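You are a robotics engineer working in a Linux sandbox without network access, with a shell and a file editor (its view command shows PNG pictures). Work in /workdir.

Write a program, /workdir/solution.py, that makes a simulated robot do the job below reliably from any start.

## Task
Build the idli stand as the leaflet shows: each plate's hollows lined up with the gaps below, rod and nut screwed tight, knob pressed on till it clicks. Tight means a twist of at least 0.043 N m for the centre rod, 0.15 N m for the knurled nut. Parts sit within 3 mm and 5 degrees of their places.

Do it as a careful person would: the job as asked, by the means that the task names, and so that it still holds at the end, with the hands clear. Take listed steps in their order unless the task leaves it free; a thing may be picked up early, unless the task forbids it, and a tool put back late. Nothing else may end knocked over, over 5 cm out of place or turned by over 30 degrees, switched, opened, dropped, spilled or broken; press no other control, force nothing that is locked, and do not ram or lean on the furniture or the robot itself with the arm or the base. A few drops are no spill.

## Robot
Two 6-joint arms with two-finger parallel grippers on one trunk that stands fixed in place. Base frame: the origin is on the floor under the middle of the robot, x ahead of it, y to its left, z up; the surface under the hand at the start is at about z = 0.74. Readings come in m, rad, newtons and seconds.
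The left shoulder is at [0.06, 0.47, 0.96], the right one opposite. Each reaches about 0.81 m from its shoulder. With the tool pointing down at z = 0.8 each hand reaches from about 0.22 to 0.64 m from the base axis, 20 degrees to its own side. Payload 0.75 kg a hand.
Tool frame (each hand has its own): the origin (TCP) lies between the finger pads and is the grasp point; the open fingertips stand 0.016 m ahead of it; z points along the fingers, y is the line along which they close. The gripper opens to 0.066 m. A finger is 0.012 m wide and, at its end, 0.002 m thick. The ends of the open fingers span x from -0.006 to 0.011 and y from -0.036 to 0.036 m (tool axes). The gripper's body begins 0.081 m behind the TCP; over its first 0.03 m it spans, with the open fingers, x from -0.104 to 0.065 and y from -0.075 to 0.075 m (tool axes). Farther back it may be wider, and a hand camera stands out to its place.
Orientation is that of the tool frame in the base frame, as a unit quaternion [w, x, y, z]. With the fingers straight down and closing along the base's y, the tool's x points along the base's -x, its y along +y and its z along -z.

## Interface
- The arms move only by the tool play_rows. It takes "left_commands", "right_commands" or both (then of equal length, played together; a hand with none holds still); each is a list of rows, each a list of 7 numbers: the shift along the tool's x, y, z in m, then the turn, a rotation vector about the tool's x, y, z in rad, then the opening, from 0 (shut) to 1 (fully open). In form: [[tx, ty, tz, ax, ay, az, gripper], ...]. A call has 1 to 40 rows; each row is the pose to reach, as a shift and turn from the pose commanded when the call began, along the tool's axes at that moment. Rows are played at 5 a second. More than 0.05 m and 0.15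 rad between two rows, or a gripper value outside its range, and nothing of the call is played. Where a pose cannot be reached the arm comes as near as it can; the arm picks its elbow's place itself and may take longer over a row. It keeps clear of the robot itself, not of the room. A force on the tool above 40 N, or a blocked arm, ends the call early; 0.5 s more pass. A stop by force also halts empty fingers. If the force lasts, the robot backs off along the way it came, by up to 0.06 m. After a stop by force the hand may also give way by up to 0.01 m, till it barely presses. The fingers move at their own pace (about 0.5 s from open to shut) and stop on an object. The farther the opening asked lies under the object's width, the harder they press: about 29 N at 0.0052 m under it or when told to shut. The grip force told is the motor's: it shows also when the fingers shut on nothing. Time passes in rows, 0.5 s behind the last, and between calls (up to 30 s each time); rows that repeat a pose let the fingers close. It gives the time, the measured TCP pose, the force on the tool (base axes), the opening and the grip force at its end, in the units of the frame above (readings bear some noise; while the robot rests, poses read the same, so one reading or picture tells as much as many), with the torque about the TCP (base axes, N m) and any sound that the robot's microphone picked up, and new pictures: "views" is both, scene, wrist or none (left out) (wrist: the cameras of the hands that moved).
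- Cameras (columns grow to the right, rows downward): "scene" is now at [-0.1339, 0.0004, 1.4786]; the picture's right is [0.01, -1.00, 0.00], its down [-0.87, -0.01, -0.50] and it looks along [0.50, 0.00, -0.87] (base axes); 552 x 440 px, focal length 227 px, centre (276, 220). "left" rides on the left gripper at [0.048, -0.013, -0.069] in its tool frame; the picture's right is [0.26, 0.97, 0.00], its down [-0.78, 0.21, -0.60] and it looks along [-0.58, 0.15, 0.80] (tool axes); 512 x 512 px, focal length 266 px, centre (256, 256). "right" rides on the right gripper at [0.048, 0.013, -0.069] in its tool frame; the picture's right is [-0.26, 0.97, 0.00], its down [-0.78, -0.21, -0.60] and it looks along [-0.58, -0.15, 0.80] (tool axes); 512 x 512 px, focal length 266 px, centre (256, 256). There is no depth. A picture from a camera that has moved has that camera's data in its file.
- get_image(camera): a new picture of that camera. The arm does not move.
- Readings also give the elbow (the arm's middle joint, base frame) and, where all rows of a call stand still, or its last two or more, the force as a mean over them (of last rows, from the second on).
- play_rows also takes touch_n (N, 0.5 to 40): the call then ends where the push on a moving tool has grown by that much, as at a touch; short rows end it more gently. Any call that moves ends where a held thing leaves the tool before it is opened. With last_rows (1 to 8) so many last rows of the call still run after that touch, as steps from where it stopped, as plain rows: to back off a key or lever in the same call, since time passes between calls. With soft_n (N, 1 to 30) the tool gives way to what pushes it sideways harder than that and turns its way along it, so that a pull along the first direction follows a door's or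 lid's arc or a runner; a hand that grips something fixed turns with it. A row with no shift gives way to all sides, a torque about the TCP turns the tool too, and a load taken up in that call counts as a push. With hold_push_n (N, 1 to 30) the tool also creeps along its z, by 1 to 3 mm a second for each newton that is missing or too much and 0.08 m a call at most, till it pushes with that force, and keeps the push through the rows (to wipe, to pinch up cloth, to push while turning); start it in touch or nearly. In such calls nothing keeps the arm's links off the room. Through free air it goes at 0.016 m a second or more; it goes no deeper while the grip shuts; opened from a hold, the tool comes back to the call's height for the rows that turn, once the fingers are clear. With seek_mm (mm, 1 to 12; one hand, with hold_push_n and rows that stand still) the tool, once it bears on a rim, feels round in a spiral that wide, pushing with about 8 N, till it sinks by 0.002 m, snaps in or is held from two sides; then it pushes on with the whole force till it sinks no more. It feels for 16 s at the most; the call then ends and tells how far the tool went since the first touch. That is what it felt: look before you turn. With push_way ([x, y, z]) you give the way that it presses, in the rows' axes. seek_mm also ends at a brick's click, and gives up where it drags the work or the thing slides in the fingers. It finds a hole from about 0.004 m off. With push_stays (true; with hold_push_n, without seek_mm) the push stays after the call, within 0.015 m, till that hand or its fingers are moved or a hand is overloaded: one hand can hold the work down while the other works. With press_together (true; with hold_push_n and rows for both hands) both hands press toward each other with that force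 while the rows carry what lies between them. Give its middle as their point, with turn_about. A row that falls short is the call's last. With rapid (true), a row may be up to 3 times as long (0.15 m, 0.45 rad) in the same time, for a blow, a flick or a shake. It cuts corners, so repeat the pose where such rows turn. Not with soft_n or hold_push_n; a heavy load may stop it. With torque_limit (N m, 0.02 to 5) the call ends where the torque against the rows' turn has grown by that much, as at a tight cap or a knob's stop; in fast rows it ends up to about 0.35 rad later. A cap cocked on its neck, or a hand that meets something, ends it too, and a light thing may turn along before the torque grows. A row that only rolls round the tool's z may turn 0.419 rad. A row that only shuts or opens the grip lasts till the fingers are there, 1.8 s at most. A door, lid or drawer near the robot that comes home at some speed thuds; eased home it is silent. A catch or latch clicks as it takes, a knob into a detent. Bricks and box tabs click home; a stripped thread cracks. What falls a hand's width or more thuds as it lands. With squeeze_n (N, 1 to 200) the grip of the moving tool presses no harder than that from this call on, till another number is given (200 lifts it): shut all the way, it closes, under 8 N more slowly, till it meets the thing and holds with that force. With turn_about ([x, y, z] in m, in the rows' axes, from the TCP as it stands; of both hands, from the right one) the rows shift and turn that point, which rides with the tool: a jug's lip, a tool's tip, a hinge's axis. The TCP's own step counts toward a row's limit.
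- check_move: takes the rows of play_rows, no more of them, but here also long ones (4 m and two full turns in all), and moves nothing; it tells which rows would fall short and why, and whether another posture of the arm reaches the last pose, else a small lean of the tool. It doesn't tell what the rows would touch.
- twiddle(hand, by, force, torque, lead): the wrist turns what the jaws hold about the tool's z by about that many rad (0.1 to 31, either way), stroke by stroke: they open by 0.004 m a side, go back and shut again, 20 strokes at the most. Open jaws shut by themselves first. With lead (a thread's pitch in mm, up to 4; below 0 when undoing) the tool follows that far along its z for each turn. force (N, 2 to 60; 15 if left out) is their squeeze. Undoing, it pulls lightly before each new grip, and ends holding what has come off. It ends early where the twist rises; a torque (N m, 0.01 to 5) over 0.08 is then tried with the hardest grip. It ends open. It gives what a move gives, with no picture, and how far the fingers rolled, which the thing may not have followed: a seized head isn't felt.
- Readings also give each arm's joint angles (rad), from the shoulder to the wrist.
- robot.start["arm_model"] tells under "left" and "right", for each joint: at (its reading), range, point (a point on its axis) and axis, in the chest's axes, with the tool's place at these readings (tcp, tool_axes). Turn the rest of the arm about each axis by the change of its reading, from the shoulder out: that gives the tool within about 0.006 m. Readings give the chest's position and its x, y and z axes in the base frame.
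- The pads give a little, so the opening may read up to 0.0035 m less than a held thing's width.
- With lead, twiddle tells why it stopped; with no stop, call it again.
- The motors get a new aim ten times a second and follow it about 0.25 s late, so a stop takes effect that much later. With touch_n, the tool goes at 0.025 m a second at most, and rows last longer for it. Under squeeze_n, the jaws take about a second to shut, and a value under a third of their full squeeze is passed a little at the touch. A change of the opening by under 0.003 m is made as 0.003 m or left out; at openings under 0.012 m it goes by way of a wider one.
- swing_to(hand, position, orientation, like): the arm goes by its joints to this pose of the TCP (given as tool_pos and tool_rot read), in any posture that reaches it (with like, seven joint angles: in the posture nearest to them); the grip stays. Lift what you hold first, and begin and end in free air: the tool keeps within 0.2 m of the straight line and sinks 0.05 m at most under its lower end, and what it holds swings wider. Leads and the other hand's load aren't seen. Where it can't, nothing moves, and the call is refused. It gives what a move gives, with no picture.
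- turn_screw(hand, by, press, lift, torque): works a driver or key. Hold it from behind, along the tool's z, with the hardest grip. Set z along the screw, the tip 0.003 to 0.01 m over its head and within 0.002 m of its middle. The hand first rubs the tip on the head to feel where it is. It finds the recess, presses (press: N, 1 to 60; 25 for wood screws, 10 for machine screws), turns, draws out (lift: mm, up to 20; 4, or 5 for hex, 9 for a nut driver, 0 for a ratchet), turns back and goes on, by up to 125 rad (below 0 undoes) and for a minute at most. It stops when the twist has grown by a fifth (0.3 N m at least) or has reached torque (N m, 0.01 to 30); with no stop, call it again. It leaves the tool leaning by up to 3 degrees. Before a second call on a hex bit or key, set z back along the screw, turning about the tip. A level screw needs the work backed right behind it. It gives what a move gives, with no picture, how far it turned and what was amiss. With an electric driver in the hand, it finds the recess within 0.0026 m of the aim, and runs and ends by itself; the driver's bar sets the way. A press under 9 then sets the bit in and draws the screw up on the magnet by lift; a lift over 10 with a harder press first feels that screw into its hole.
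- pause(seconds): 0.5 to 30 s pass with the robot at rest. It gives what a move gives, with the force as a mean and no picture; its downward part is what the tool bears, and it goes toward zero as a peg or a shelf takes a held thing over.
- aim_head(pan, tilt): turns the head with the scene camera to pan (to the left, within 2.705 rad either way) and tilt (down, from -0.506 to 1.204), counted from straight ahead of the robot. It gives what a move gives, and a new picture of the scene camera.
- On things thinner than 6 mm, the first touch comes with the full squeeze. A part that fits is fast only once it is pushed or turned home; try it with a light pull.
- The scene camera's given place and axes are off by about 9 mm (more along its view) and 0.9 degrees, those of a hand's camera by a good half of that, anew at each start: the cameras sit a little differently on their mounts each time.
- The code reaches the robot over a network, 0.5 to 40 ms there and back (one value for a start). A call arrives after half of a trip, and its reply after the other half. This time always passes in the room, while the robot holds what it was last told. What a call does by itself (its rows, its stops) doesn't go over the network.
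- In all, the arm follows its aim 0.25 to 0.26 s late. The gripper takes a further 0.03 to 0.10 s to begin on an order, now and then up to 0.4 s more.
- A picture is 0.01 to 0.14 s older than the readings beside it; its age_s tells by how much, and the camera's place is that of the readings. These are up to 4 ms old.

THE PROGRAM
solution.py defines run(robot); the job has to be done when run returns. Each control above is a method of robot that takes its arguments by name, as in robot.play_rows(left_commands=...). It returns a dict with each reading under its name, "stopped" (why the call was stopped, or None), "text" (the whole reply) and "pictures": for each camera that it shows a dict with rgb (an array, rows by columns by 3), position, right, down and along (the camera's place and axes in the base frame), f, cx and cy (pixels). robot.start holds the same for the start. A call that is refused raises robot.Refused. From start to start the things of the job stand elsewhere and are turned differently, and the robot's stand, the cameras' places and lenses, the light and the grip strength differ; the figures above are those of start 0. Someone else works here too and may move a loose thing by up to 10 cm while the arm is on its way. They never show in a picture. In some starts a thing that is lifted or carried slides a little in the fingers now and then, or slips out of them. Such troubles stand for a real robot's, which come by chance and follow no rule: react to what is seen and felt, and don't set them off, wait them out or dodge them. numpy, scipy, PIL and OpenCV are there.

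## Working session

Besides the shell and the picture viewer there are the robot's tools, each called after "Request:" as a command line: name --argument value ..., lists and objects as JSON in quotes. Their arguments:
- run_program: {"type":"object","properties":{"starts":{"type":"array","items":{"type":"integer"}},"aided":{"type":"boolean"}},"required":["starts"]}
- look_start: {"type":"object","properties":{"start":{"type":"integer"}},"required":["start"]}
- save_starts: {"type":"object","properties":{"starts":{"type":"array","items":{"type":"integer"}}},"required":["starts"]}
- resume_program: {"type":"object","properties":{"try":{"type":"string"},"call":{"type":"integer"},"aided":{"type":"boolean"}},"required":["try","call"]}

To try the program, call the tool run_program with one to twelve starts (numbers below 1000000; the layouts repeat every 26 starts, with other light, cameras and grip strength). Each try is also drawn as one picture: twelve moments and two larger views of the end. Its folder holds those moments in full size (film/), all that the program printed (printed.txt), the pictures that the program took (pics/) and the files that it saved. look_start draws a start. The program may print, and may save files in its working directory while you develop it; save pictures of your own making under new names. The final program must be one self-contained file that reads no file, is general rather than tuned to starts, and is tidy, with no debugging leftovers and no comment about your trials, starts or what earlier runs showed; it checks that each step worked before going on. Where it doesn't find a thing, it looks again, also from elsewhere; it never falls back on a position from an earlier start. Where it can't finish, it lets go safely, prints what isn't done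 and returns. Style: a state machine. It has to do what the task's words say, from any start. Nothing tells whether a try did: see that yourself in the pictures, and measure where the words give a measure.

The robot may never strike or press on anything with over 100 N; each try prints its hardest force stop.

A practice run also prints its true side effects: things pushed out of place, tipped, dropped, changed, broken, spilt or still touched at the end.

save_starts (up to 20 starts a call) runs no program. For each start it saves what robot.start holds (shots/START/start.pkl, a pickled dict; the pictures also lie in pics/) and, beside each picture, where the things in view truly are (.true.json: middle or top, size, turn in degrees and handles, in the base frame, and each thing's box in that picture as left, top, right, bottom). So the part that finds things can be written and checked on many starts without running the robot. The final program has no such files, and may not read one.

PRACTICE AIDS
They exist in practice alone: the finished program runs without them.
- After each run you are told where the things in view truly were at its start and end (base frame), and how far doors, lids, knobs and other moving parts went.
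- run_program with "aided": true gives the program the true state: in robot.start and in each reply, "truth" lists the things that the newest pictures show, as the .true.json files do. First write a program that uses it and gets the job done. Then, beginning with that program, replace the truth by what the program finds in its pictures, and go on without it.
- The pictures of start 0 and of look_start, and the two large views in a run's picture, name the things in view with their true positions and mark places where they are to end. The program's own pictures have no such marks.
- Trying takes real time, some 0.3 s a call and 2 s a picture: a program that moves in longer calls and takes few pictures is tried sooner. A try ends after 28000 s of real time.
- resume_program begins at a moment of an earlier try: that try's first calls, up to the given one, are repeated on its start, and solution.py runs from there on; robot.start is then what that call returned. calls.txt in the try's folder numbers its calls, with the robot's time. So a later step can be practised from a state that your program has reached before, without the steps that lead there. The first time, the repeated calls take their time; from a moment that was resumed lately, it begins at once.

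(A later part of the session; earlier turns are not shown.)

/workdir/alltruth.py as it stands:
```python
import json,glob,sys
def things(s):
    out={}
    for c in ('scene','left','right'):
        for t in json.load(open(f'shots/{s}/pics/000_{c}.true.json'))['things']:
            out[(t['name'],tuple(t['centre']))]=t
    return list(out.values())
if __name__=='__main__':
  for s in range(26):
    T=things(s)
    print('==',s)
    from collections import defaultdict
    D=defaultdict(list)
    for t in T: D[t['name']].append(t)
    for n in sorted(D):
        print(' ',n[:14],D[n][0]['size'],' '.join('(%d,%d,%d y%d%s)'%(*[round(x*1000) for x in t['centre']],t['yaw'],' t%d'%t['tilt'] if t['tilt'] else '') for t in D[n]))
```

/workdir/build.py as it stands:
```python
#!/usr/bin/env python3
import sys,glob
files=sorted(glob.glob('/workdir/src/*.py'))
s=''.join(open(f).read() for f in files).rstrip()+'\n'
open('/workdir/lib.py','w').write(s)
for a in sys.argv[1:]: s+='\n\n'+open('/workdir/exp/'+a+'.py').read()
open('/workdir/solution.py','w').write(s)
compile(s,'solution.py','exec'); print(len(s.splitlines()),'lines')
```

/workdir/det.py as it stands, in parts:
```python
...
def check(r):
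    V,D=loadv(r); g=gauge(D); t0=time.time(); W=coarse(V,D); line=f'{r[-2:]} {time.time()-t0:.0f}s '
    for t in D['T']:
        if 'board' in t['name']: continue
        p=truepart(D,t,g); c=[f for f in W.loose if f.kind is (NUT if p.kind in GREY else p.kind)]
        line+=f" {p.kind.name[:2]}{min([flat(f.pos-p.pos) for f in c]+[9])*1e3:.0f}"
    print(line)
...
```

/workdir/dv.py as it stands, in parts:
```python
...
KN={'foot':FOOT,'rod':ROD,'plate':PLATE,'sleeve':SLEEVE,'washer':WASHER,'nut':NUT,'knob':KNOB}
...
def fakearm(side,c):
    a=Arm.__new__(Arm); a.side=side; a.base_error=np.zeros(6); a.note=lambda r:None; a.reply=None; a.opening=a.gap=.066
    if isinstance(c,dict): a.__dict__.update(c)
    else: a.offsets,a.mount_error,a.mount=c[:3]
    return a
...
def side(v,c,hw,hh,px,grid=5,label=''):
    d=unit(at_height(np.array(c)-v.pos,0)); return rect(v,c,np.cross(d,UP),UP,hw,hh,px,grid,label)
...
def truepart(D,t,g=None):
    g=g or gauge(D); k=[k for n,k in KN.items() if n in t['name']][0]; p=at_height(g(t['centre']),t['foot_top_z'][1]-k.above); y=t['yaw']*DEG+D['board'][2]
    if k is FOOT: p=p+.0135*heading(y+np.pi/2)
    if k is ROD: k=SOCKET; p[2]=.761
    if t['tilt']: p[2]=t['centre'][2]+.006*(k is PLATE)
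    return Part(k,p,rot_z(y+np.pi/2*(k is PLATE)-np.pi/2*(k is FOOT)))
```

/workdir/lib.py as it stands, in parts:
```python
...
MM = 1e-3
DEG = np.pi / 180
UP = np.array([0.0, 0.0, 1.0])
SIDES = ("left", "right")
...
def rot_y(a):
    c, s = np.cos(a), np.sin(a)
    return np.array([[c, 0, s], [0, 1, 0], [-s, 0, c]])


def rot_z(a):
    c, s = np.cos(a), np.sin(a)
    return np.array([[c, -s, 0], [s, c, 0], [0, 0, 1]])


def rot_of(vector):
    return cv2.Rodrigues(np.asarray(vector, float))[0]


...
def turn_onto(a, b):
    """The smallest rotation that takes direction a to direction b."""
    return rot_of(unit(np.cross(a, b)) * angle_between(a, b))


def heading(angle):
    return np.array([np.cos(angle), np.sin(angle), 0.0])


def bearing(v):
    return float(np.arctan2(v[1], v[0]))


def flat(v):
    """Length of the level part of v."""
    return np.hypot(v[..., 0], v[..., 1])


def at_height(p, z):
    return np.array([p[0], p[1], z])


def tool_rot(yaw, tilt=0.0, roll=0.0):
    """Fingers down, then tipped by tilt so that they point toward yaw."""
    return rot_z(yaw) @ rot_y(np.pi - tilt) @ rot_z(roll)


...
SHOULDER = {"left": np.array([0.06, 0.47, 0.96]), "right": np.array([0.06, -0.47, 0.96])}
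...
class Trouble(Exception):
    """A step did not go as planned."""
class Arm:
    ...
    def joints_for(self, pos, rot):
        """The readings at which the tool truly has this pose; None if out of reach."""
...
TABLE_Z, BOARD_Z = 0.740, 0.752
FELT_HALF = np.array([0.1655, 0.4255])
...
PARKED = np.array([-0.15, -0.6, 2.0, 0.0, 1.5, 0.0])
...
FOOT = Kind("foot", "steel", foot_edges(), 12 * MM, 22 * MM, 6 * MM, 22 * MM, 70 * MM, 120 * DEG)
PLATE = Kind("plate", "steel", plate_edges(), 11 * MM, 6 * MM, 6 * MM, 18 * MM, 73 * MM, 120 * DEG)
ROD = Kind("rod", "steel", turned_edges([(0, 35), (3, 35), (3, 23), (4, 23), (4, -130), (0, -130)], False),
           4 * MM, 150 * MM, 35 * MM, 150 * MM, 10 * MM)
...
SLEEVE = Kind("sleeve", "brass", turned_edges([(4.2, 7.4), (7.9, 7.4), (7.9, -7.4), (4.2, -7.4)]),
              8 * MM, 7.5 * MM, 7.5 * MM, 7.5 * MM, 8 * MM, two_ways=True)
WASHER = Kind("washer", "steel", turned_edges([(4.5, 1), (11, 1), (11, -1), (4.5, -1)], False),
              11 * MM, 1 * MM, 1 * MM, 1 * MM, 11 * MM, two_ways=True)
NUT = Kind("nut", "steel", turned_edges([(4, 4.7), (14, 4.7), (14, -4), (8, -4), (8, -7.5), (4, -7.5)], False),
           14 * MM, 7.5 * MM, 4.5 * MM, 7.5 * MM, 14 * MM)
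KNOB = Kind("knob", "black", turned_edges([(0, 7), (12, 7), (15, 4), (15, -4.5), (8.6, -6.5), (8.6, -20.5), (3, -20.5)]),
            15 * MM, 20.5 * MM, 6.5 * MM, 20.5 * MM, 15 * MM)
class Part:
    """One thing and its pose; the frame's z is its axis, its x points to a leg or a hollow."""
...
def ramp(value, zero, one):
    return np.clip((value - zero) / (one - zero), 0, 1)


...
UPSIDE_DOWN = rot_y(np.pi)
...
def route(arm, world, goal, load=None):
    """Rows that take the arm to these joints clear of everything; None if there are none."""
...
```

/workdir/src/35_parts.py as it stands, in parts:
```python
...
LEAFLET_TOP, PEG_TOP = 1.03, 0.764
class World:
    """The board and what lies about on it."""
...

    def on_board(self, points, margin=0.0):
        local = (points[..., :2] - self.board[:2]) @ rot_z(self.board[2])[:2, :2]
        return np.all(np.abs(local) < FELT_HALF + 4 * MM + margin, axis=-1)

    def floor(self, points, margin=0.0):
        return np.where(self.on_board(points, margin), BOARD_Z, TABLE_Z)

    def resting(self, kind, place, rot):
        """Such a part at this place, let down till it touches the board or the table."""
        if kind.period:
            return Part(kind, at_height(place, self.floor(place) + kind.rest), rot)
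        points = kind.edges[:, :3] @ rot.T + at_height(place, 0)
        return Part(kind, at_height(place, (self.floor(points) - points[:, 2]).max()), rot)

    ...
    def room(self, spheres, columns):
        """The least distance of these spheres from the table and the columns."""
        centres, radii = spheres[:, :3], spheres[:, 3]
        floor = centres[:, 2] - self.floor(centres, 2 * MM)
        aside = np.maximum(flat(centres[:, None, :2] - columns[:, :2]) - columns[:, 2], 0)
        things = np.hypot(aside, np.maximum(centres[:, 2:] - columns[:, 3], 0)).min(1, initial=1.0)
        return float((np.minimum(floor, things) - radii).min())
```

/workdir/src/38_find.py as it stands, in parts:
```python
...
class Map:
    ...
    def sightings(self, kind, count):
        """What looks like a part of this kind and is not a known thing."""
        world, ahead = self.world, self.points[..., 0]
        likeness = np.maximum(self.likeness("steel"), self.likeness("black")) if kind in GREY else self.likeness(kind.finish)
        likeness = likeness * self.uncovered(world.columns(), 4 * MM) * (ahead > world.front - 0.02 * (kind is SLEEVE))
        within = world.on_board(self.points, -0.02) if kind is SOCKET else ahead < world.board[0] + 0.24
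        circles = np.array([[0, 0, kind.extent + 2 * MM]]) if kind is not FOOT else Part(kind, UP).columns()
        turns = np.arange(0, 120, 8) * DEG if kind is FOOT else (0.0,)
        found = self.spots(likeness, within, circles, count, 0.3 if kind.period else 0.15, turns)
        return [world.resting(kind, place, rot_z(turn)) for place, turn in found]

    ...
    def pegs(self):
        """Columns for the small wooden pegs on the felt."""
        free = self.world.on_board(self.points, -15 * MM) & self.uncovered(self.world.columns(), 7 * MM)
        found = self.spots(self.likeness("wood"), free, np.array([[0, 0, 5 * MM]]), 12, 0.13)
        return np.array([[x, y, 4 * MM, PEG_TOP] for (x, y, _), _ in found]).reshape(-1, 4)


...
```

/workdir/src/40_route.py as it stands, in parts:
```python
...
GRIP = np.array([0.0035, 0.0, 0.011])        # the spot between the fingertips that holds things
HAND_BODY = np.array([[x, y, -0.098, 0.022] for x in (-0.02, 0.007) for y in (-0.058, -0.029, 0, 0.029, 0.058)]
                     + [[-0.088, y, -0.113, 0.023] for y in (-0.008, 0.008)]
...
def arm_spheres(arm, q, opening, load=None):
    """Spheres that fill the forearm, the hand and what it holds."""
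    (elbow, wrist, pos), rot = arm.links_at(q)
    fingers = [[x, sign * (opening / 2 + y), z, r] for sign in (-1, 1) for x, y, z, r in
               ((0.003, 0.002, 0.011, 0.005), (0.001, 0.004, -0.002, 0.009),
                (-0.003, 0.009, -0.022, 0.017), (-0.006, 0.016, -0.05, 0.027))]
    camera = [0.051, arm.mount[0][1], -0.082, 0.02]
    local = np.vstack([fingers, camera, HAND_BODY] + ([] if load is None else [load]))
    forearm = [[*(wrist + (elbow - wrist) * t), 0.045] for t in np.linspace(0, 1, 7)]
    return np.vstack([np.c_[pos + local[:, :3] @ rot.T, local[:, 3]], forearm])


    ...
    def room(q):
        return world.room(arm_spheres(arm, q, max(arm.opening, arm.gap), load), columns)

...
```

View /workdir/view/a.png

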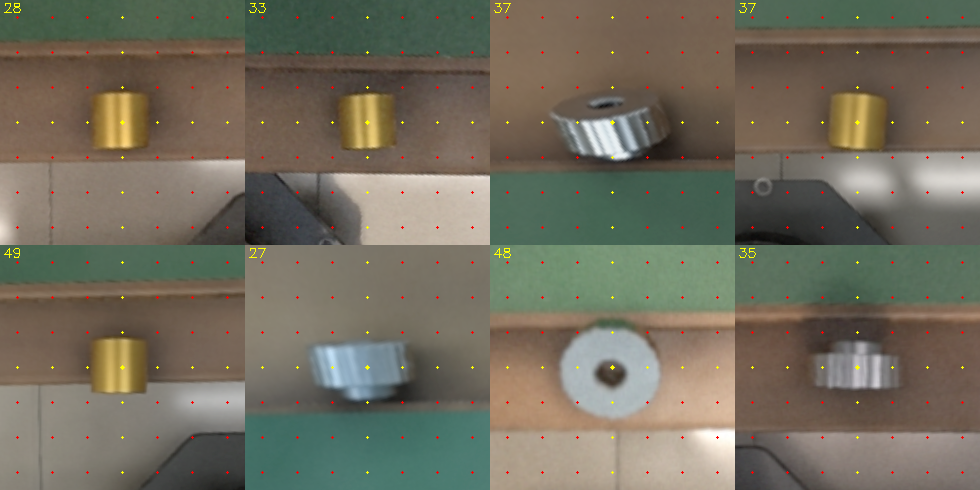

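```bash
cd /workdir && cat > src/45_plan.py <<'E'
# ----------------------------------------------------------------- grasping

ORDER = [FOOT, ROD] + [PLATE, SLEEVE] * 5 + [WASHER, NUT, KNOB]
ROD_TOP = 0.205                              # over the board, with the rod screwed home
TIP_LENGTH = 12 * MM                         # of the rod's plain tip, above its thread
PITCHES = np.arange(-24, 25) * 0.13          # of the tool against a part's axis
AZIMUTHS = np.arange(36) * 10 * DEG
HOVER = 45 * MM


def carried(hold, pos, rot):
    """Where a part that is held like this lies at this pose of the tool."""
    return Part(hold.kind, pos + rot @ hold.pos, rot @ hold.rot)


def hold_of(part, pos, rot):
    """The part in the frame of a tool that closes on it: centred, and square to the pads."""
    place, axes = rot.T @ (part.pos - pos), rot.T @ part.rot
    if part.kind.two_ways and axes[2, 2] > 0:
        axes = axes @ UPSIDE_DOWN
    return Part(part.kind, place * [1, 0, 1], turn_onto(axes[:, 2], axes[:, 2] * [1, 0, 1]) @ axes)


def tool_for(hold, goal):
    """The pose of the tool that brings a held part to the goal."""
    rot = goal.rot @ hold.rot.T
    return goal.pos - rot @ hold.pos, rot


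def opening_for(kind):
    return 2 * kind.radius + 15 * MM


def effort(arm, world, columns, pos, rot, rises, opening):
    """What it costs to work at this pose and to rise from it; infinite where the arm can't or would touch."""
    postures = []
    for rise in rises:
        q = arm.joints_for(pos + rise * UP, rot)
        if q is None or (postures and np.abs(q - postures[-1]).max() > 1.0):
            return np.inf
        postures.append(q)
    spheres = arm_spheres(arm, postures[0], opening)
    tips, body = world.room(spheres[:4], columns), world.room(spheres[4:], columns)
    if tips < 0 or body < 4 * MM:
        return np.inf
    _, _, elbow, twist, bend, roll = np.abs(postures).T
    strain = (3 * np.maximum(0.8 - elbow, 0) + 4 * np.maximum(0.7 - bend, 0) + 0.3 * twist
              + 0.1 * roll + 2 * np.maximum(roll - 2.4, 0))
    return strain.max() + 0.5 * ramp(tips, 4 * MM, 0) + ramp(body, 15 * MM, 4 * MM) + 0.5 * (rot[2, 0] > 0.1)


@dataclass
class Plan:
    """How an arm takes a part, and the pose that it is to bring it to."""
    arm: Arm
    part: Part
    pos: np.ndarray
    rot: np.ndarray
    cost: float
    goal: Part = None
    final: bool = True

    @property
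    def hold(self):
        return hold_of(self.part, self.pos, self.rot)


def grasps(arm, world, part):
    """The clear ways for this arm to take the part, the easiest first."""
    kind, columns, found = part.kind, world.columns(ignore=[part]), []
    spot = part.pos + UP * (3.5 * MM if kind.period else 1.5 * MM)
    lean = part.rot.T @ UP
    rises = (0, HOVER + 15 * MM * (kind is ROD))
    for azimuth in AZIMUTHS + bearing(lean):
        if abs(heading(azimuth + np.pi / 2) @ lean) > 0.15:
            continue
        for pitch in PITCHES[(PITCHES > -0.1) & (PITCHES < 1)] if kind.period else PITCHES:
            rot = part.rot @ tool_rot(azimuth, pitch)
            if rot[2, 2] < -0.45:
                pos = spot - rot @ GRIP
                cost = effort(arm, world, columns, pos, rot, rises, opening_for(kind))
                if cost < np.inf:
                    found.append(Plan(arm, part, pos, rot, cost))
    return sorted(found, key=lambda plan: plan.cost)


def turned(goal):
    """The poses of a part that all fill the same place."""
    turns = np.arange(3) * goal.kind.period if goal.kind.period else AZIMUTHS
    return [Part(goal.kind, goal.pos, goal.rot @ rot_z(turn)) for turn in turns]


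def placing(arm, world, hold, goals, rise=HOVER, ignore=()):
    """Among these poses the one that the held part is brought down to most easily, and the cost."""
    columns, best = world.columns(ignore), (np.inf, None)
    for goal in goals:
        pos, rot = tool_for(hold, goal)
        cost = effort(arm, world, columns, pos, rot, np.linspace(0, rise, 2 + int(rise / 0.06)), opening_for(hold.kind))
        if cost < best[0]:
            best = cost, goal
    return best


def cheapest(world, options, goals, rise=HOVER):
    """Among these grasps the one that makes for the easiest move to one of the goals; None if none does."""
    known, best = {}, None
    for plan in sorted(options, key=lambda plan: plan.cost):
        if best is not None and plan.cost > best.cost:
            break
        hold = plan.hold
        key = plan.arm, tuple(hold.rot.round(2)[:, 0 if hold.kind.period else 2])
        if key not in known:
            known[key] = placing(plan.arm, world, hold, goals, rise, [plan.part])
        cost, goal = known[key]
        if goal is not None and (best is None or plan.cost + cost < best.cost):
            best = Plan(plan.arm, plan.part, plan.pos, plan.rot, plan.cost + cost, goal)
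    return best
E
python3 - <<'E'
import re
p='/workdir/src/40_route.py'; s=open(p).read()
s=s.replace('''    fingers = [[x, sign * (opening / 2 + y), z, r] for sign in (-1, 1) for x, y, z, r in
               ((0.003, 0.002, 0.011, 0.005), (0.001, 0.004, -0.002, 0.009),
                (-0.003, 0.009, -0.022, 0.017), (-0.006, 0.016, -0.05, 0.027))]
''','''    fingers = [[x, sign * (opening / 2 + y), z, r] for x, y, z, r in FINGER_BODY for sign in (-1, 1)]
''')
s=s.replace('''HAND_BODY =''','''FINGER_BODY = ((0.003, 0.002, 0.011, 0.005), (0.001, 0.004, -0.002, 0.009),
               (-0.003, 0.009, -0.022, 0.017), (-0.006, 0.016, -0.05, 0.027))
HAND_BODY =''')
s=s.replace('"""Spheres that fill the forearm, the hand and what it holds."""','"""Spheres that fill the fingers, from their tips, the hand, what it holds and the forearm."""')
open(p,'w').write(s)
E
```

```text
(no output)
```

```bash
cd /workdir && python3 - <<'E'
p='/workdir/src/45_plan.py'; s=open(p).read()
s=s.replace('''    return Part(part.kind, place * [1, 0, 1], turn_onto(axes[:, 2], axes[:, 2] * [1, 0, 1]) @ axes)
''','''    square = rot_y(np.arctan2(axes[0, 2], axes[2, 2]))
    if part.kind.period:
        square = turn_onto(axes[:, 2], square[:, 2]) @ axes
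    return Part(part.kind, place * [1, 0, 1], square)
''')
s=s.replace('''    return [Part(goal.kind, goal.pos, goal.rot @ rot_z(turn)) for turn in turns]''','''    return [Part(goal.kind, goal.pos, rot_z(turn) @ goal.rot) for turn in turns]''')
s=s.replace("tuple(hold.rot.round(2)[:, 0 if hold.kind.period else 2])","tuple(hold.rot.round(2).flat)")
s+='''

# ----------------------------------------------------------------- planning

def seat(world, kind):
    """The pose in which the next part first rests on the stand, and how far above it the rod ends."""
    foot = world.built[0]
    if kind is ROD:
        return Part(kind, at_height(foot.pos, BOARD_Z + FOOT.rest + FOOT.above + ROD.below)), 0.0
    top = BOARD_Z + ROD_TOP
    stack = BOARD_Z + COLLAR_TOP + sum(part.kind.below + part.kind.above for part in world.built[2:])
    bottom = top - TIP_LENGTH if kind in (NUT, KNOB) else stack
    plates = sum(part.kind is PLATE for part in world.built)
    return Part(kind, at_height(foot.pos, bottom + kind.below), rot_z(foot.yaw + (plates + 1) * 60 * DEG)), top - bottom


def board_grid(world, step=0.01):
    grid = np.mgrid[-0.16:0.161:step, -0.42:0.421:step].reshape(2, -1).T
    return at_height(world.board, BOARD_Z) + grid @ rot_z(world.board[2]).T[:2]


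def gaps(points, columns):
    """How far each point lies from the nearest of these columns."""
    return (flat(points[:, None, :2] - columns[:, :2]) - columns[:, 2]).min(1, initial=1.0)


def keep_off(kind):
    """How far from the stand's axis a loose part has to lie to be picked up later."""
    return PLATE.extent + kind.extent + (6 if kind.period else 20) * MM


def choose_site(arms, world, foot):
    """Where to build: one arm must work there from straight above, and the other must reach it."""
    points = board_grid(world)
    reach = np.array([flat(points - SHOULDER[arm.side]) for arm in arms])
    near, far = reach.min(0), reach.max(0)
    cost = (200 * np.maximum(near - 0.55, 0) + 15 * np.maximum(near - 0.5, 0) + 60 * np.maximum(far - 0.72, 0)
            + 10 * np.maximum(far - 0.66, 0) + 0.7 * (reach.argmin(0) > 0))
    for part in world.loose:
        lack = keep_off(part.kind) - flat(points - part.pos)
        if part.kind not in (FOOT, ROD):
            cost += (lack > 0) * {WASHER: 50, PLATE: 8}.get(part.kind, 1) + 0.4 * ramp(lack, -0.04, 0)
    fixed = np.vstack([world.posts] + [part.columns() for part in world.loose if part.kind in (ROD, WASHER)])
    for point in points[np.argsort(cost)[:300]]:
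        stances = [world.resting(FOOT, point, rot_z(turn)) for turn in np.arange(0, 120, 10) * DEG]
        room = [min(world.inside(legs).min() - 4 * MM, gaps(legs, fixed).min() - 8 * MM) - legs[0, 2]
                for legs in (stance.columns() for stance in stances)]
        if max(room) > 0 and gaps(point[None], fixed)[0] > 0.04:
            return stances[np.argmax(room)]
    raise Trouble("there is no room for the stand")


def spare_spots(arm, world, part, site):
    """Free places on the board for this part, the handiest for this arm first."""
    points = board_grid(world, 0.02)
    room = np.minimum(gaps(points, world.columns(ignore=[part])) - 10 * MM, world.inside(points) - 10 * MM) - part.kind.extent
    clear = flat(points - site.pos) - keep_off(part.kind) - 0.02
    cost = (np.abs(flat(points - SHOULDER[arm.side]) - 0.46) + 2 * np.maximum(0.05 - room, 0)
            + np.maximum(0.08 - clear, 0) + 0.2 * flat(points - part.pos))
    spots = []
    for k in np.argsort(cost):
        if min(room[k], clear[k]) > 0 and all(flat(points[k] - spot) > 0.05 for spot in spots) and len(spots) < 4:
            spots.append(points[k])
    return spots


def put_aside(arms, world, part, site, useful=lambda part: True):
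    """A plan that sets the part down elsewhere, as upright as it can, and such that it is useful there."""
    options = {arm: grasps(arm, world, part) for arm in arms}
    others = copy.copy(world)
    others.loose = [other for other in world.loose if other is not part]
    fallback = None
    for tilt in (0,) if part.kind.period else (0, 90, -90, 180):
        for arm in sorted(arms, key=lambda arm: flat(part.pos - SHOULDER[arm.side])):
            for spot in spare_spots(arm, world, part, site) if options[arm] else ():
                stance = others.resting(part.kind, spot, rot_y(tilt * DEG))
                plan = cheapest(world, options[arm], [Part(part.kind, stance.pos, rot_z(a) @ stance.rot) for a in AZIMUTHS])
                if plan is not None:
                    plan.final, fallback = False, fallback or plan
                    if useful(others, plan.goal):
                        return plan
    return fallback


def fetch_plan(arms, world, parts, goal, rise, site):
    """How to bring one of these parts to the goal, or first to a better place; None if there is no way."""
    def direct(world, parts):
        options = [plan for part in parts for arm in arms for plan in grasps(arm, world, part)]
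        return cheapest(world, options, turned(goal), rise + HOVER)

    plan = direct(world, parts)
    for part in parts:
        plan = plan or put_aside(arms, world, part, site, lambda others, moved: direct(others, [moved]))
    return plan
'''
s=s.replace('''TIP_LENGTH =''','''COLLAR_TOP = 0.040
TIP_LENGTH =''')
s=s.replace("useful=lambda part: True","useful=lambda world, part: True")
open(p,'w').write(s)
p='/workdir/src/35_parts.py'; s=open(p).read()
s=s.replace('''    def on_board(self, points, margin=0.0):
        local = (points[..., :2] - self.board[:2]) @ rot_z(self.board[2])[:2, :2]
        return np.all(np.abs(local) < FELT_HALF + 4 * MM + margin, axis=-1)

    def floor(self, points, margin=0.0):
        return np.where(self.on_board(points, margin), BOARD_Z, TABLE_Z)
''','''    def inside(self, points):
        """How far these points lie within the board's edge."""
        local = (points[..., :2] - self.board[:2]) @ rot_z(self.board[2])[:2, :2]
        return (FELT_HALF + 4 * MM - np.abs(local)).min(-1)

    def floor(self, points):
        return np.where(self.inside(points) > 0, BOARD_Z, TABLE_Z)
''')
s=s.replace('''        floor = centres[:, 2] - self.floor(centres, 2 * MM)
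''','''        board = np.hypot(np.minimum(self.inside(centres), 0), np.maximum(centres[:, 2] - BOARD_Z, 0))
        floor = np.minimum(board, centres[:, 2] - TABLE_Z)
''')
open(p,'w').write(s)
p='/workdir/src/38_find.py'; s=open(p).read()
s=s.replace("world.on_board(self.points, -0.02) if","world.inside(self.points) > 0.02 if").replace("self.world.on_board(self.points, -15 * MM) &","(self.world.inside(self.points) > 15 * MM) &")
open(p,'w').write(s)
E
cat > sim.py <<'E'
from dv import *
from alltruth import things
PEG=np.array([(-.065,.185),(-.107,.235),(-.1,-.13),(-.1,-.18),(-.1,-.23),(.01,-.2),(.09,-.18)])
def mk(s):
    T=things(s); b=[t for t in T if 'board' in t['name']][0]; W=World(np.array([*b['centre'][:2],(b['yaw']+90)*DEG])); B=at_height(W.board,0)
    for t in T:
        if t is b: continue
        k=[k for n,k in KN.items() if n in t['name']][0]; c=np.array(t['centre']); y=t['yaw']*DEG
        p=Part(k,at_height(c,t['foot_top_z'][1]-k.above),rot_z(y+np.pi/2*(k is PLATE)-np.pi/2*(k is FOOT)))
        if k is FOOT: p.pos+=.0135*heading(y+np.pi/2)
        if t['tilt']:
            d=c-B; out=np.array([np.sign(d[0]),0,0]) if abs(d[0])-.17>abs(d[1])-.43 else np.array([0,np.sign(d[1]),0])
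            p.rot=rot_of(np.cross(UP,out)*t['tilt']*DEG)@p.rot; p.pos[2]=c[2]+.008*(k is PLATE)
            if k is KNOB: p.pos[2]=.747
        W.loose.append(p)
    if not any(p.kind is WASHER for p in W.loose): W.loose.append(Part(WASHER,B+[0,-.135,.763]))
    W.posts=np.array([[*(B[:2]+p),.004,PEG_TOP] for p in PEG]+[[*(B[:2]+[-.1,.125]),.018,.77]]+[[max(.79,B[0]+.25),y,.02,1.03] for y in np.arange(-.1,.4,.02)])
    A=[]
    for h,sg in (('left',-1),('right',1)):
        M=np.array([[-.256*sg,.9667,0],[-.7753,-.2053*sg,-.5972],[-.5773,-.1532*sg,.8021]])
        a=fakearm(h,(np.zeros(6),np.zeros(6),(np.array([.0478,.0128*sg,-.0686]),M))); a.aim=PARKED.copy(); A.append(a)
    return W,A
def pitch(h): return np.arctan2(-h.rot[0,2],-h.rot[2,2])
def do(W,plan,rise=0):
    a=plan.arm; h=plan.hold; txt=f" {plan.part.kind.name[:2]}{a.side[0].upper()}{pitch(h):.1f}/{plan.cost:.1f}"+('' if plan.final else '*')
    a.opening=a.gap=.066; q=a.joints_for(plan.pos+HOVER*UP,plan.rot)
    if route(a,W,q) is None: txt+='!r1'
    a.aim=q; W.loose.remove(plan.part); a.opening=a.gap=2*h.kind.radius
    pos,rot=tool_for(h,plan.goal); q=a.joints_for(pos+(rise+HOVER)*UP,rot); sp=h.spheres()
    if route(a,W,q,np.c_[h.pos+sp[:,:3]@h.rot.T,sp[:,3]]) is None: txt+='!r2'
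    a.aim=q; (W.built if plan.final else W.loose).append(plan.goal); return txt
def sim(s):
    W,A=mk(s); t0=time.time(); foot=[p for p in W.loose if p.kind is FOOT][0]
    site=choose_site(A,W,foot); line=f"{s} site{(site.pos[:2]*1e3).round().astype(int)} {[round(flat(site.pos-SHOULDER[h]),2).item() for h in SIDES]}"
    for p in list(W.loose):
        if p.kind not in (FOOT,ROD) and flat(p.pos-site.pos)<keep_off(p.kind):
            plan=put_aside(A,W,p,site)
            line+=do(W,plan) if plan else ' NOCLEAR'
    line+=' |'
    for kind in ORDER:
        parts=[p for p in W.loose if p.kind is kind]
        goal,rise=(site,0) if kind is FOOT else seat(W,kind)
        if not parts: line+=' -'; W.built.append(goal); continue
        for _ in range(4):
            plan=fetch_plan(A,W,[p for p in W.loose if p.kind is kind],goal,rise,site)
            if plan is None: line+=' FAIL'+kind.name; W.built.append(goal); break
            line+=do(W,plan,rise*plan.final)
            if plan.final: break
        else: W.built.append(goal)
        if kind is ROD: W.built[1].pos[2]-=.008
    print(line,f'{time.time()-t0:.0f}s',flush=True)
if __name__=='__main__':
    for s in eval(sys.argv[1]): sim(s)
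E
./build.py; export OMP_NUM_THREADS=1; (python3 sim.py "range(0,26,2)" > /tmp/a.txt 2>&1 &  python3 sim.py "range(1,26,2)" > /tmp/b.txt 2>&1; wait); sort -n /tmp/a.txt /tmp/b.txt
```

```text
1243 lines
0 site[435  80] [0.54, 0.67] nuL0.0/0.0* | foR0.5/0.2 roL0.1/0.0 plR0.9/1.1 slL0.9/1.4 plL0.9/1.3 slR0.9/1.4 plL0.9/1.2 slL0.7/1.6 plR0.7/1.3 slR0.8/1.5 plL0.3/1.2 slL0.8/1.7 waR0.8/1.1 nuL0.1/0.1 knR0.8/0.8 34s
1 site[436  79] [0.54, 0.67] | foR0.5/0.2 roL0.1/0.0 plL0.9/1.2 slL0.9/1.4 plL0.9/1.2 slL0.9/1.4 plR0.9/1.2 slR0.9/1.4 plL0.4/1.4 slR0.8/1.5 plR0.8/1.6 slL0.7/1.9 waR0.8/1.1 nuR1.3/1.1 knL0.4/0.3 35s
2 site[415  70] [0.53, 0.65] slL0.0/0.0* | foL0.5/0.5 roL0.1/0.0 plR0.9/1.2 slL1.2/1.9 plL0.5/1.5 slR0.7/1.5 plL0.9/1.2 slR0.7/1.5 plL0.5/1.5 slL0.8/1.5 plR0.7/1.4 slR0.7/2.0 waR0.7/1.0 nuR0.7/0.5 knR0.7/0.4 32s
3 site[432 142] [0.5, 0.72] | foR0.8/2.2 roL0.3/0.0 plL0.9/1.3 slL0.9/1.4 plL0.9/1.3 slL0.8/1.7 plL0.5/1.5 slR0.9/2.8 plR0.9/2.1 slR0.9/2.9 plR0.9/1.7 - waR0.9/1.6 nuR0.9/1.7 knR0.9/1.3 30s
4 site[325  70] [0.48, 0.6] slL0.0/0.1* | foR0.3/0.5 roL0.0/0.0 plL0.9/1.2 slL0.9/1.4 plL0.9/1.2 slL0.8/1.5 plR0.9/1.2 slL0.8/1.6 plR0.5/1.3 slR0.7/1.6 plL0.3/1.2 slR0.7/2.0 waR0.5/1.1 nuR0.5/0.4 knR0.5/0.3 38s
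5 site[415  70] [0.53, 0.65] | foL0.5/0.5 roL0.1/0.0 plL0.9/1.2 slR0.9/1.8 plL0.9/1.2 slR0.8/1.5 plR0.7/1.3 slR0.7/1.5 plR0.7/1.3 slR0.7/1.5 plL0.1/1.2 slL0.7/1.6 waR0.7/1.0 nuL0.7/0.7 knR0.7/0.5 35s
6 site[326  28] [0.52, 0.56] nuR0.0/0.0* | foR0.3/0.5 roL0.0/0.0 plL0.9/1.2 slL0.9/1.4 plR0.9/1.2 slR0.8/1.6 plL0.9/1.2 slL0.8/1.7 plL0.4/1.4 slL0.7/2.1 plR0.4/1.4 slR0.7/3.7 waR0.3/1.1 nuR0.3/0.3 knR2.5/3.6* knR0.8/1.3 34s
7 site[ 435 -130] [0.71, 0.51] | foR0.0/0.0 roR0.3/0.0 plR0.9/1.2 slR0.9/1.4 plL0.9/1.8 slR0.9/1.4 plR0.5/1.7 slR0.8/1.5 plL0.8/1.7 slR0.9/2.0 plL0.9/1.8 slR0.7/2.1 waR0.8/1.3 nuR0.7/0.7 knR0.5/0.4 30s
8 site[ 420 -124] [0.69, 0.5] | foR0.0/0.0 roR0.5/0.2 plR0.9/1.2 slR0.9/1.4 plL0.9/1.5 slR0.8/1.5 plL0.9/1.5 slR0.7/1.5 plR0.7/1.4 slL0.8/1.7 plR0.0/0.9 slL-0.9/1.8 waR0.0/1.0 nuR0.3/0.0 knR0.0/0.1 22s
9 site[379  84] [0.5, 0.64] slR0.1/0.0* | foL0.5/0.6 roL0.0/0.0 plR0.9/1.3 slR0.9/2.0 plL0.9/1.3 slR0.7/1.5 plL0.9/1.2 slL0.8/1.5 plR0.7/1.3 slR0.7/1.5 plL0.0/1.1 slL0.8/1.5 waR0.7/1.1 nuR-1.6/1.3 knL0.9/2.8 28s
10 site[402 103] [0.5, 0.67] slL0.0/0.1* slL0.0/0.1* | foL0.3/0.2 roL0.0/0.0 plL0.9/1.2 slR0.9/1.4 plR0.9/1.2 slR0.9/1.4 plL0.9/1.2 slR0.8/1.4 plL0.4/1.3 slL0.8/1.6 plR0.7/1.7 slL0.7/1.7 waL0.5/1.0 nuR0.8/0.7 knL0.5/0.6 44s
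11 site[325 120] [0.44, 0.65] slL0.0/0.0* | foR0.7/0.7 roL0.0/0.0 plL0.9/1.2 slR-0.9/1.8 plR0.9/1.2 slR0.8/1.5 plL0.9/1.3 slR0.8/1.5 plR0.7/1.3 slR0.7/1.5 plL0.3/1.3 slL0.8/1.6 waR0.7/1.0 nuR1.0/0.7 knR0.7/0.5 44s
12 site[325 -40] [0.57, 0.51] | foR0.1/0.2 roR0.3/0.0 plR0.9/1.2 slR-0.9/1.4 plL0.9/1.1 slR0.7/1.7 plL0.5/1.3 slL0.7/1.7 plR0.5/1.4 slR-0.5/1.9 plL0.4/1.3 - waR0.0/0.8 nuR0.0/0.0 knR0.5/0.5 33s
13 site[445 120] [0.52, 0.7] | foL0.5/0.5 roL0.0/0.0 plL0.9/1.2 slL0.9/1.8 plL0.9/1.2 slL0.7/1.7 plR0.9/1.5 slL0.7/1.7 plL0.4/1.4 slL0.7/1.8 plR0.9/1.5 slL0.7/1.9 waR0.8/1.5 nuL0.1/0.0 knL0.7/0.7 37s
14 site[407 -78] [0.65, 0.52] | foR0.0/0.0 roR0.4/0.0 plR0.9/1.1 slR0.9/1.4 plL0.9/1.2 slL0.8/1.5 plL0.9/1.2 slR0.8/1.5 plR0.4/1.5 slR0.7/1.7 plL0.7/1.5 slL0.7/1.7 waR0.8/1.3 nuR0.1/0.1 knR0.8/0.8 38s
15 site[405  70] [0.53, 0.64] | foR0.4/0.1 roL0.0/0.0 plL0.9/1.2 slL0.9/1.4 plR0.9/1.2 slR0.9/1.4 plL0.9/1.2 slR0.7/1.4 plL0.4/1.2 slR0.7/1.5 plR0.7/1.3 - waR0.8/1.1 nuR0.7/1.3 knR0.7/0.5 29s
16 site[365  70] [0.5, 0.62] | foL0.4/0.3 roL0.0/0.0 plL0.9/1.2 slL0.9/1.4 plR0.9/1.2 slR0.8/1.5 plL0.9/1.2 slL0.8/1.6 plR0.5/1.3 slL0.8/2.0 plL0.0/1.3 slR0.7/2.3 waR0.5/1.1 nuR0.5/0.3 knR2.5/3.3* knR0.9/1.3 37s
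17 site[376 -83] [0.64, 0.5] slR0.0/0.1* | foL0.4/0.1 roL0.5/0.3 plR0.9/1.1 slR0.9/1.5 plL0.9/1.2 slR0.8/1.5 plL0.7/1.3 slL0.8/1.5 plR0.4/1.4 slL0.7/1.4 plL0.7/1.3 slR0.8/1.5 waR0.8/1.4 nuR0.5/0.3 knR0.3/0.1 34s
18 site[325  50] [0.5, 0.58] slL0.0/0.2* | foL0.0/0.0 roL0.0/0.0 plL0.9/1.1 slL0.9/2.0 plR0.9/1.2 slL0.8/1.5 plL0.9/1.2 slL0.8/1.5 plR0.4/1.4 slR0.8/1.5 plL0.3/1.3 slL-0.8/2.5 waR0.4/1.1 nuR0.8/1.2 knR0.4/0.4 33s
19 site[379  76] [0.51, 0.63] slL0.1/0.0* | foL0.5/0.6 roL0.0/0.0 plR0.9/1.2 slR-0.9/1.7 plL0.9/1.2 slR0.7/1.4 plL0.9/1.3 slL0.8/1.5 plR0.5/1.3 slL0.8/1.5 plL0.0/0.9 slL0.8/1.6 waR0.5/1.1 nuR0.5/0.2 knR0.7/0.5 37s
20 site[ 416 -150] [0.71, 0.48] slR0.0/0.0* | foR0.1/0.0 roR0.4/0.1 plR0.9/1.3 slR1.0/1.5 plR0.9/1.6 slR0.8/1.5 plL0.9/1.8 slR0.8/1.5 plL0.9/1.6 slR0.8/1.5 plL0.9/1.9 slR0.7/2.0 waR0.0/1.0 nuR0.7/1.7 knR0.5/0.1 25s
21 site[375 160] [0.44, 0.7] nuL0.0/0.0* knL0.7/0.8* | foL0.3/0.3 roL0.0/0.0 plL0.9/1.2 slL0.9/1.4 plL0.9/1.2 slL0.8/1.4 plL0.7/1.5 slL0.8/1.5 plR0.8/1.5 slR0.8/1.8 plR0.8/1.7 - waL0.5/1.1 nuL0.0/0.1 knL0.0/0.1 27s
22 site[425 120] [0.51, 0.69] slL0.0/0.0* | foL0.5/0.6 roL0.0/0.0 plL0.9/1.2 slL0.9/1.5 plL0.9/1.2 slL0.8/1.5 plL0.8/1.3 slL0.8/1.8 plR0.8/1.5 slR0.8/1.7 plR0.8/1.5 slR0.8/1.6 waR0.8/1.2 nuR0.8/0.6 knR0.9/0.9 23s
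23 site[370  32] [0.54, 0.59] slL0.7/1.9*!r2 | foR0.3/0.6 roL0.1/0.0 plR0.9/1.1 slL1.2/1.9 plL0.9/1.2 slR0.8/1.5 plL0.9/1.2 slR0.7/1.6 plL0.4/1.4 slL0.8/1.5 plR0.5/1.3 slR0.7/1.5 waR0.5/1.1 nuR0.7/0.5 knR0.4/0.1 31s
24 site[385  86] [0.5, 0.64] | foR0.4/0.2 roL0.0/0.0 plL0.9/1.2 slL-0.9/1.4 plR0.9/1.2 slL0.9/1.4 plL0.9/1.2 slR0.9/1.4 plR0.7/1.3 slR0.7/1.4 plL0.0/1.3 slR0.7/1.5 waR0.7/1.0 nuL0.5/0.2 knR0.7/0.4 28s
25 site[ 325 -140] [0.67, 0.42] slR0.0/0.0* | foR0.1/0.2 roR0.4/0.0 plR0.9/1.2 slR0.9/1.4 plL0.9/1.2 slR0.8/1.5 plL0.8/1.4 slR0.7/1.6 plR0.4/1.6 slR0.8/1.6 plL0.7/1.6 - waR0.8/1.3 nuL0.7/0.6 knR0.1/0.1 29s
```

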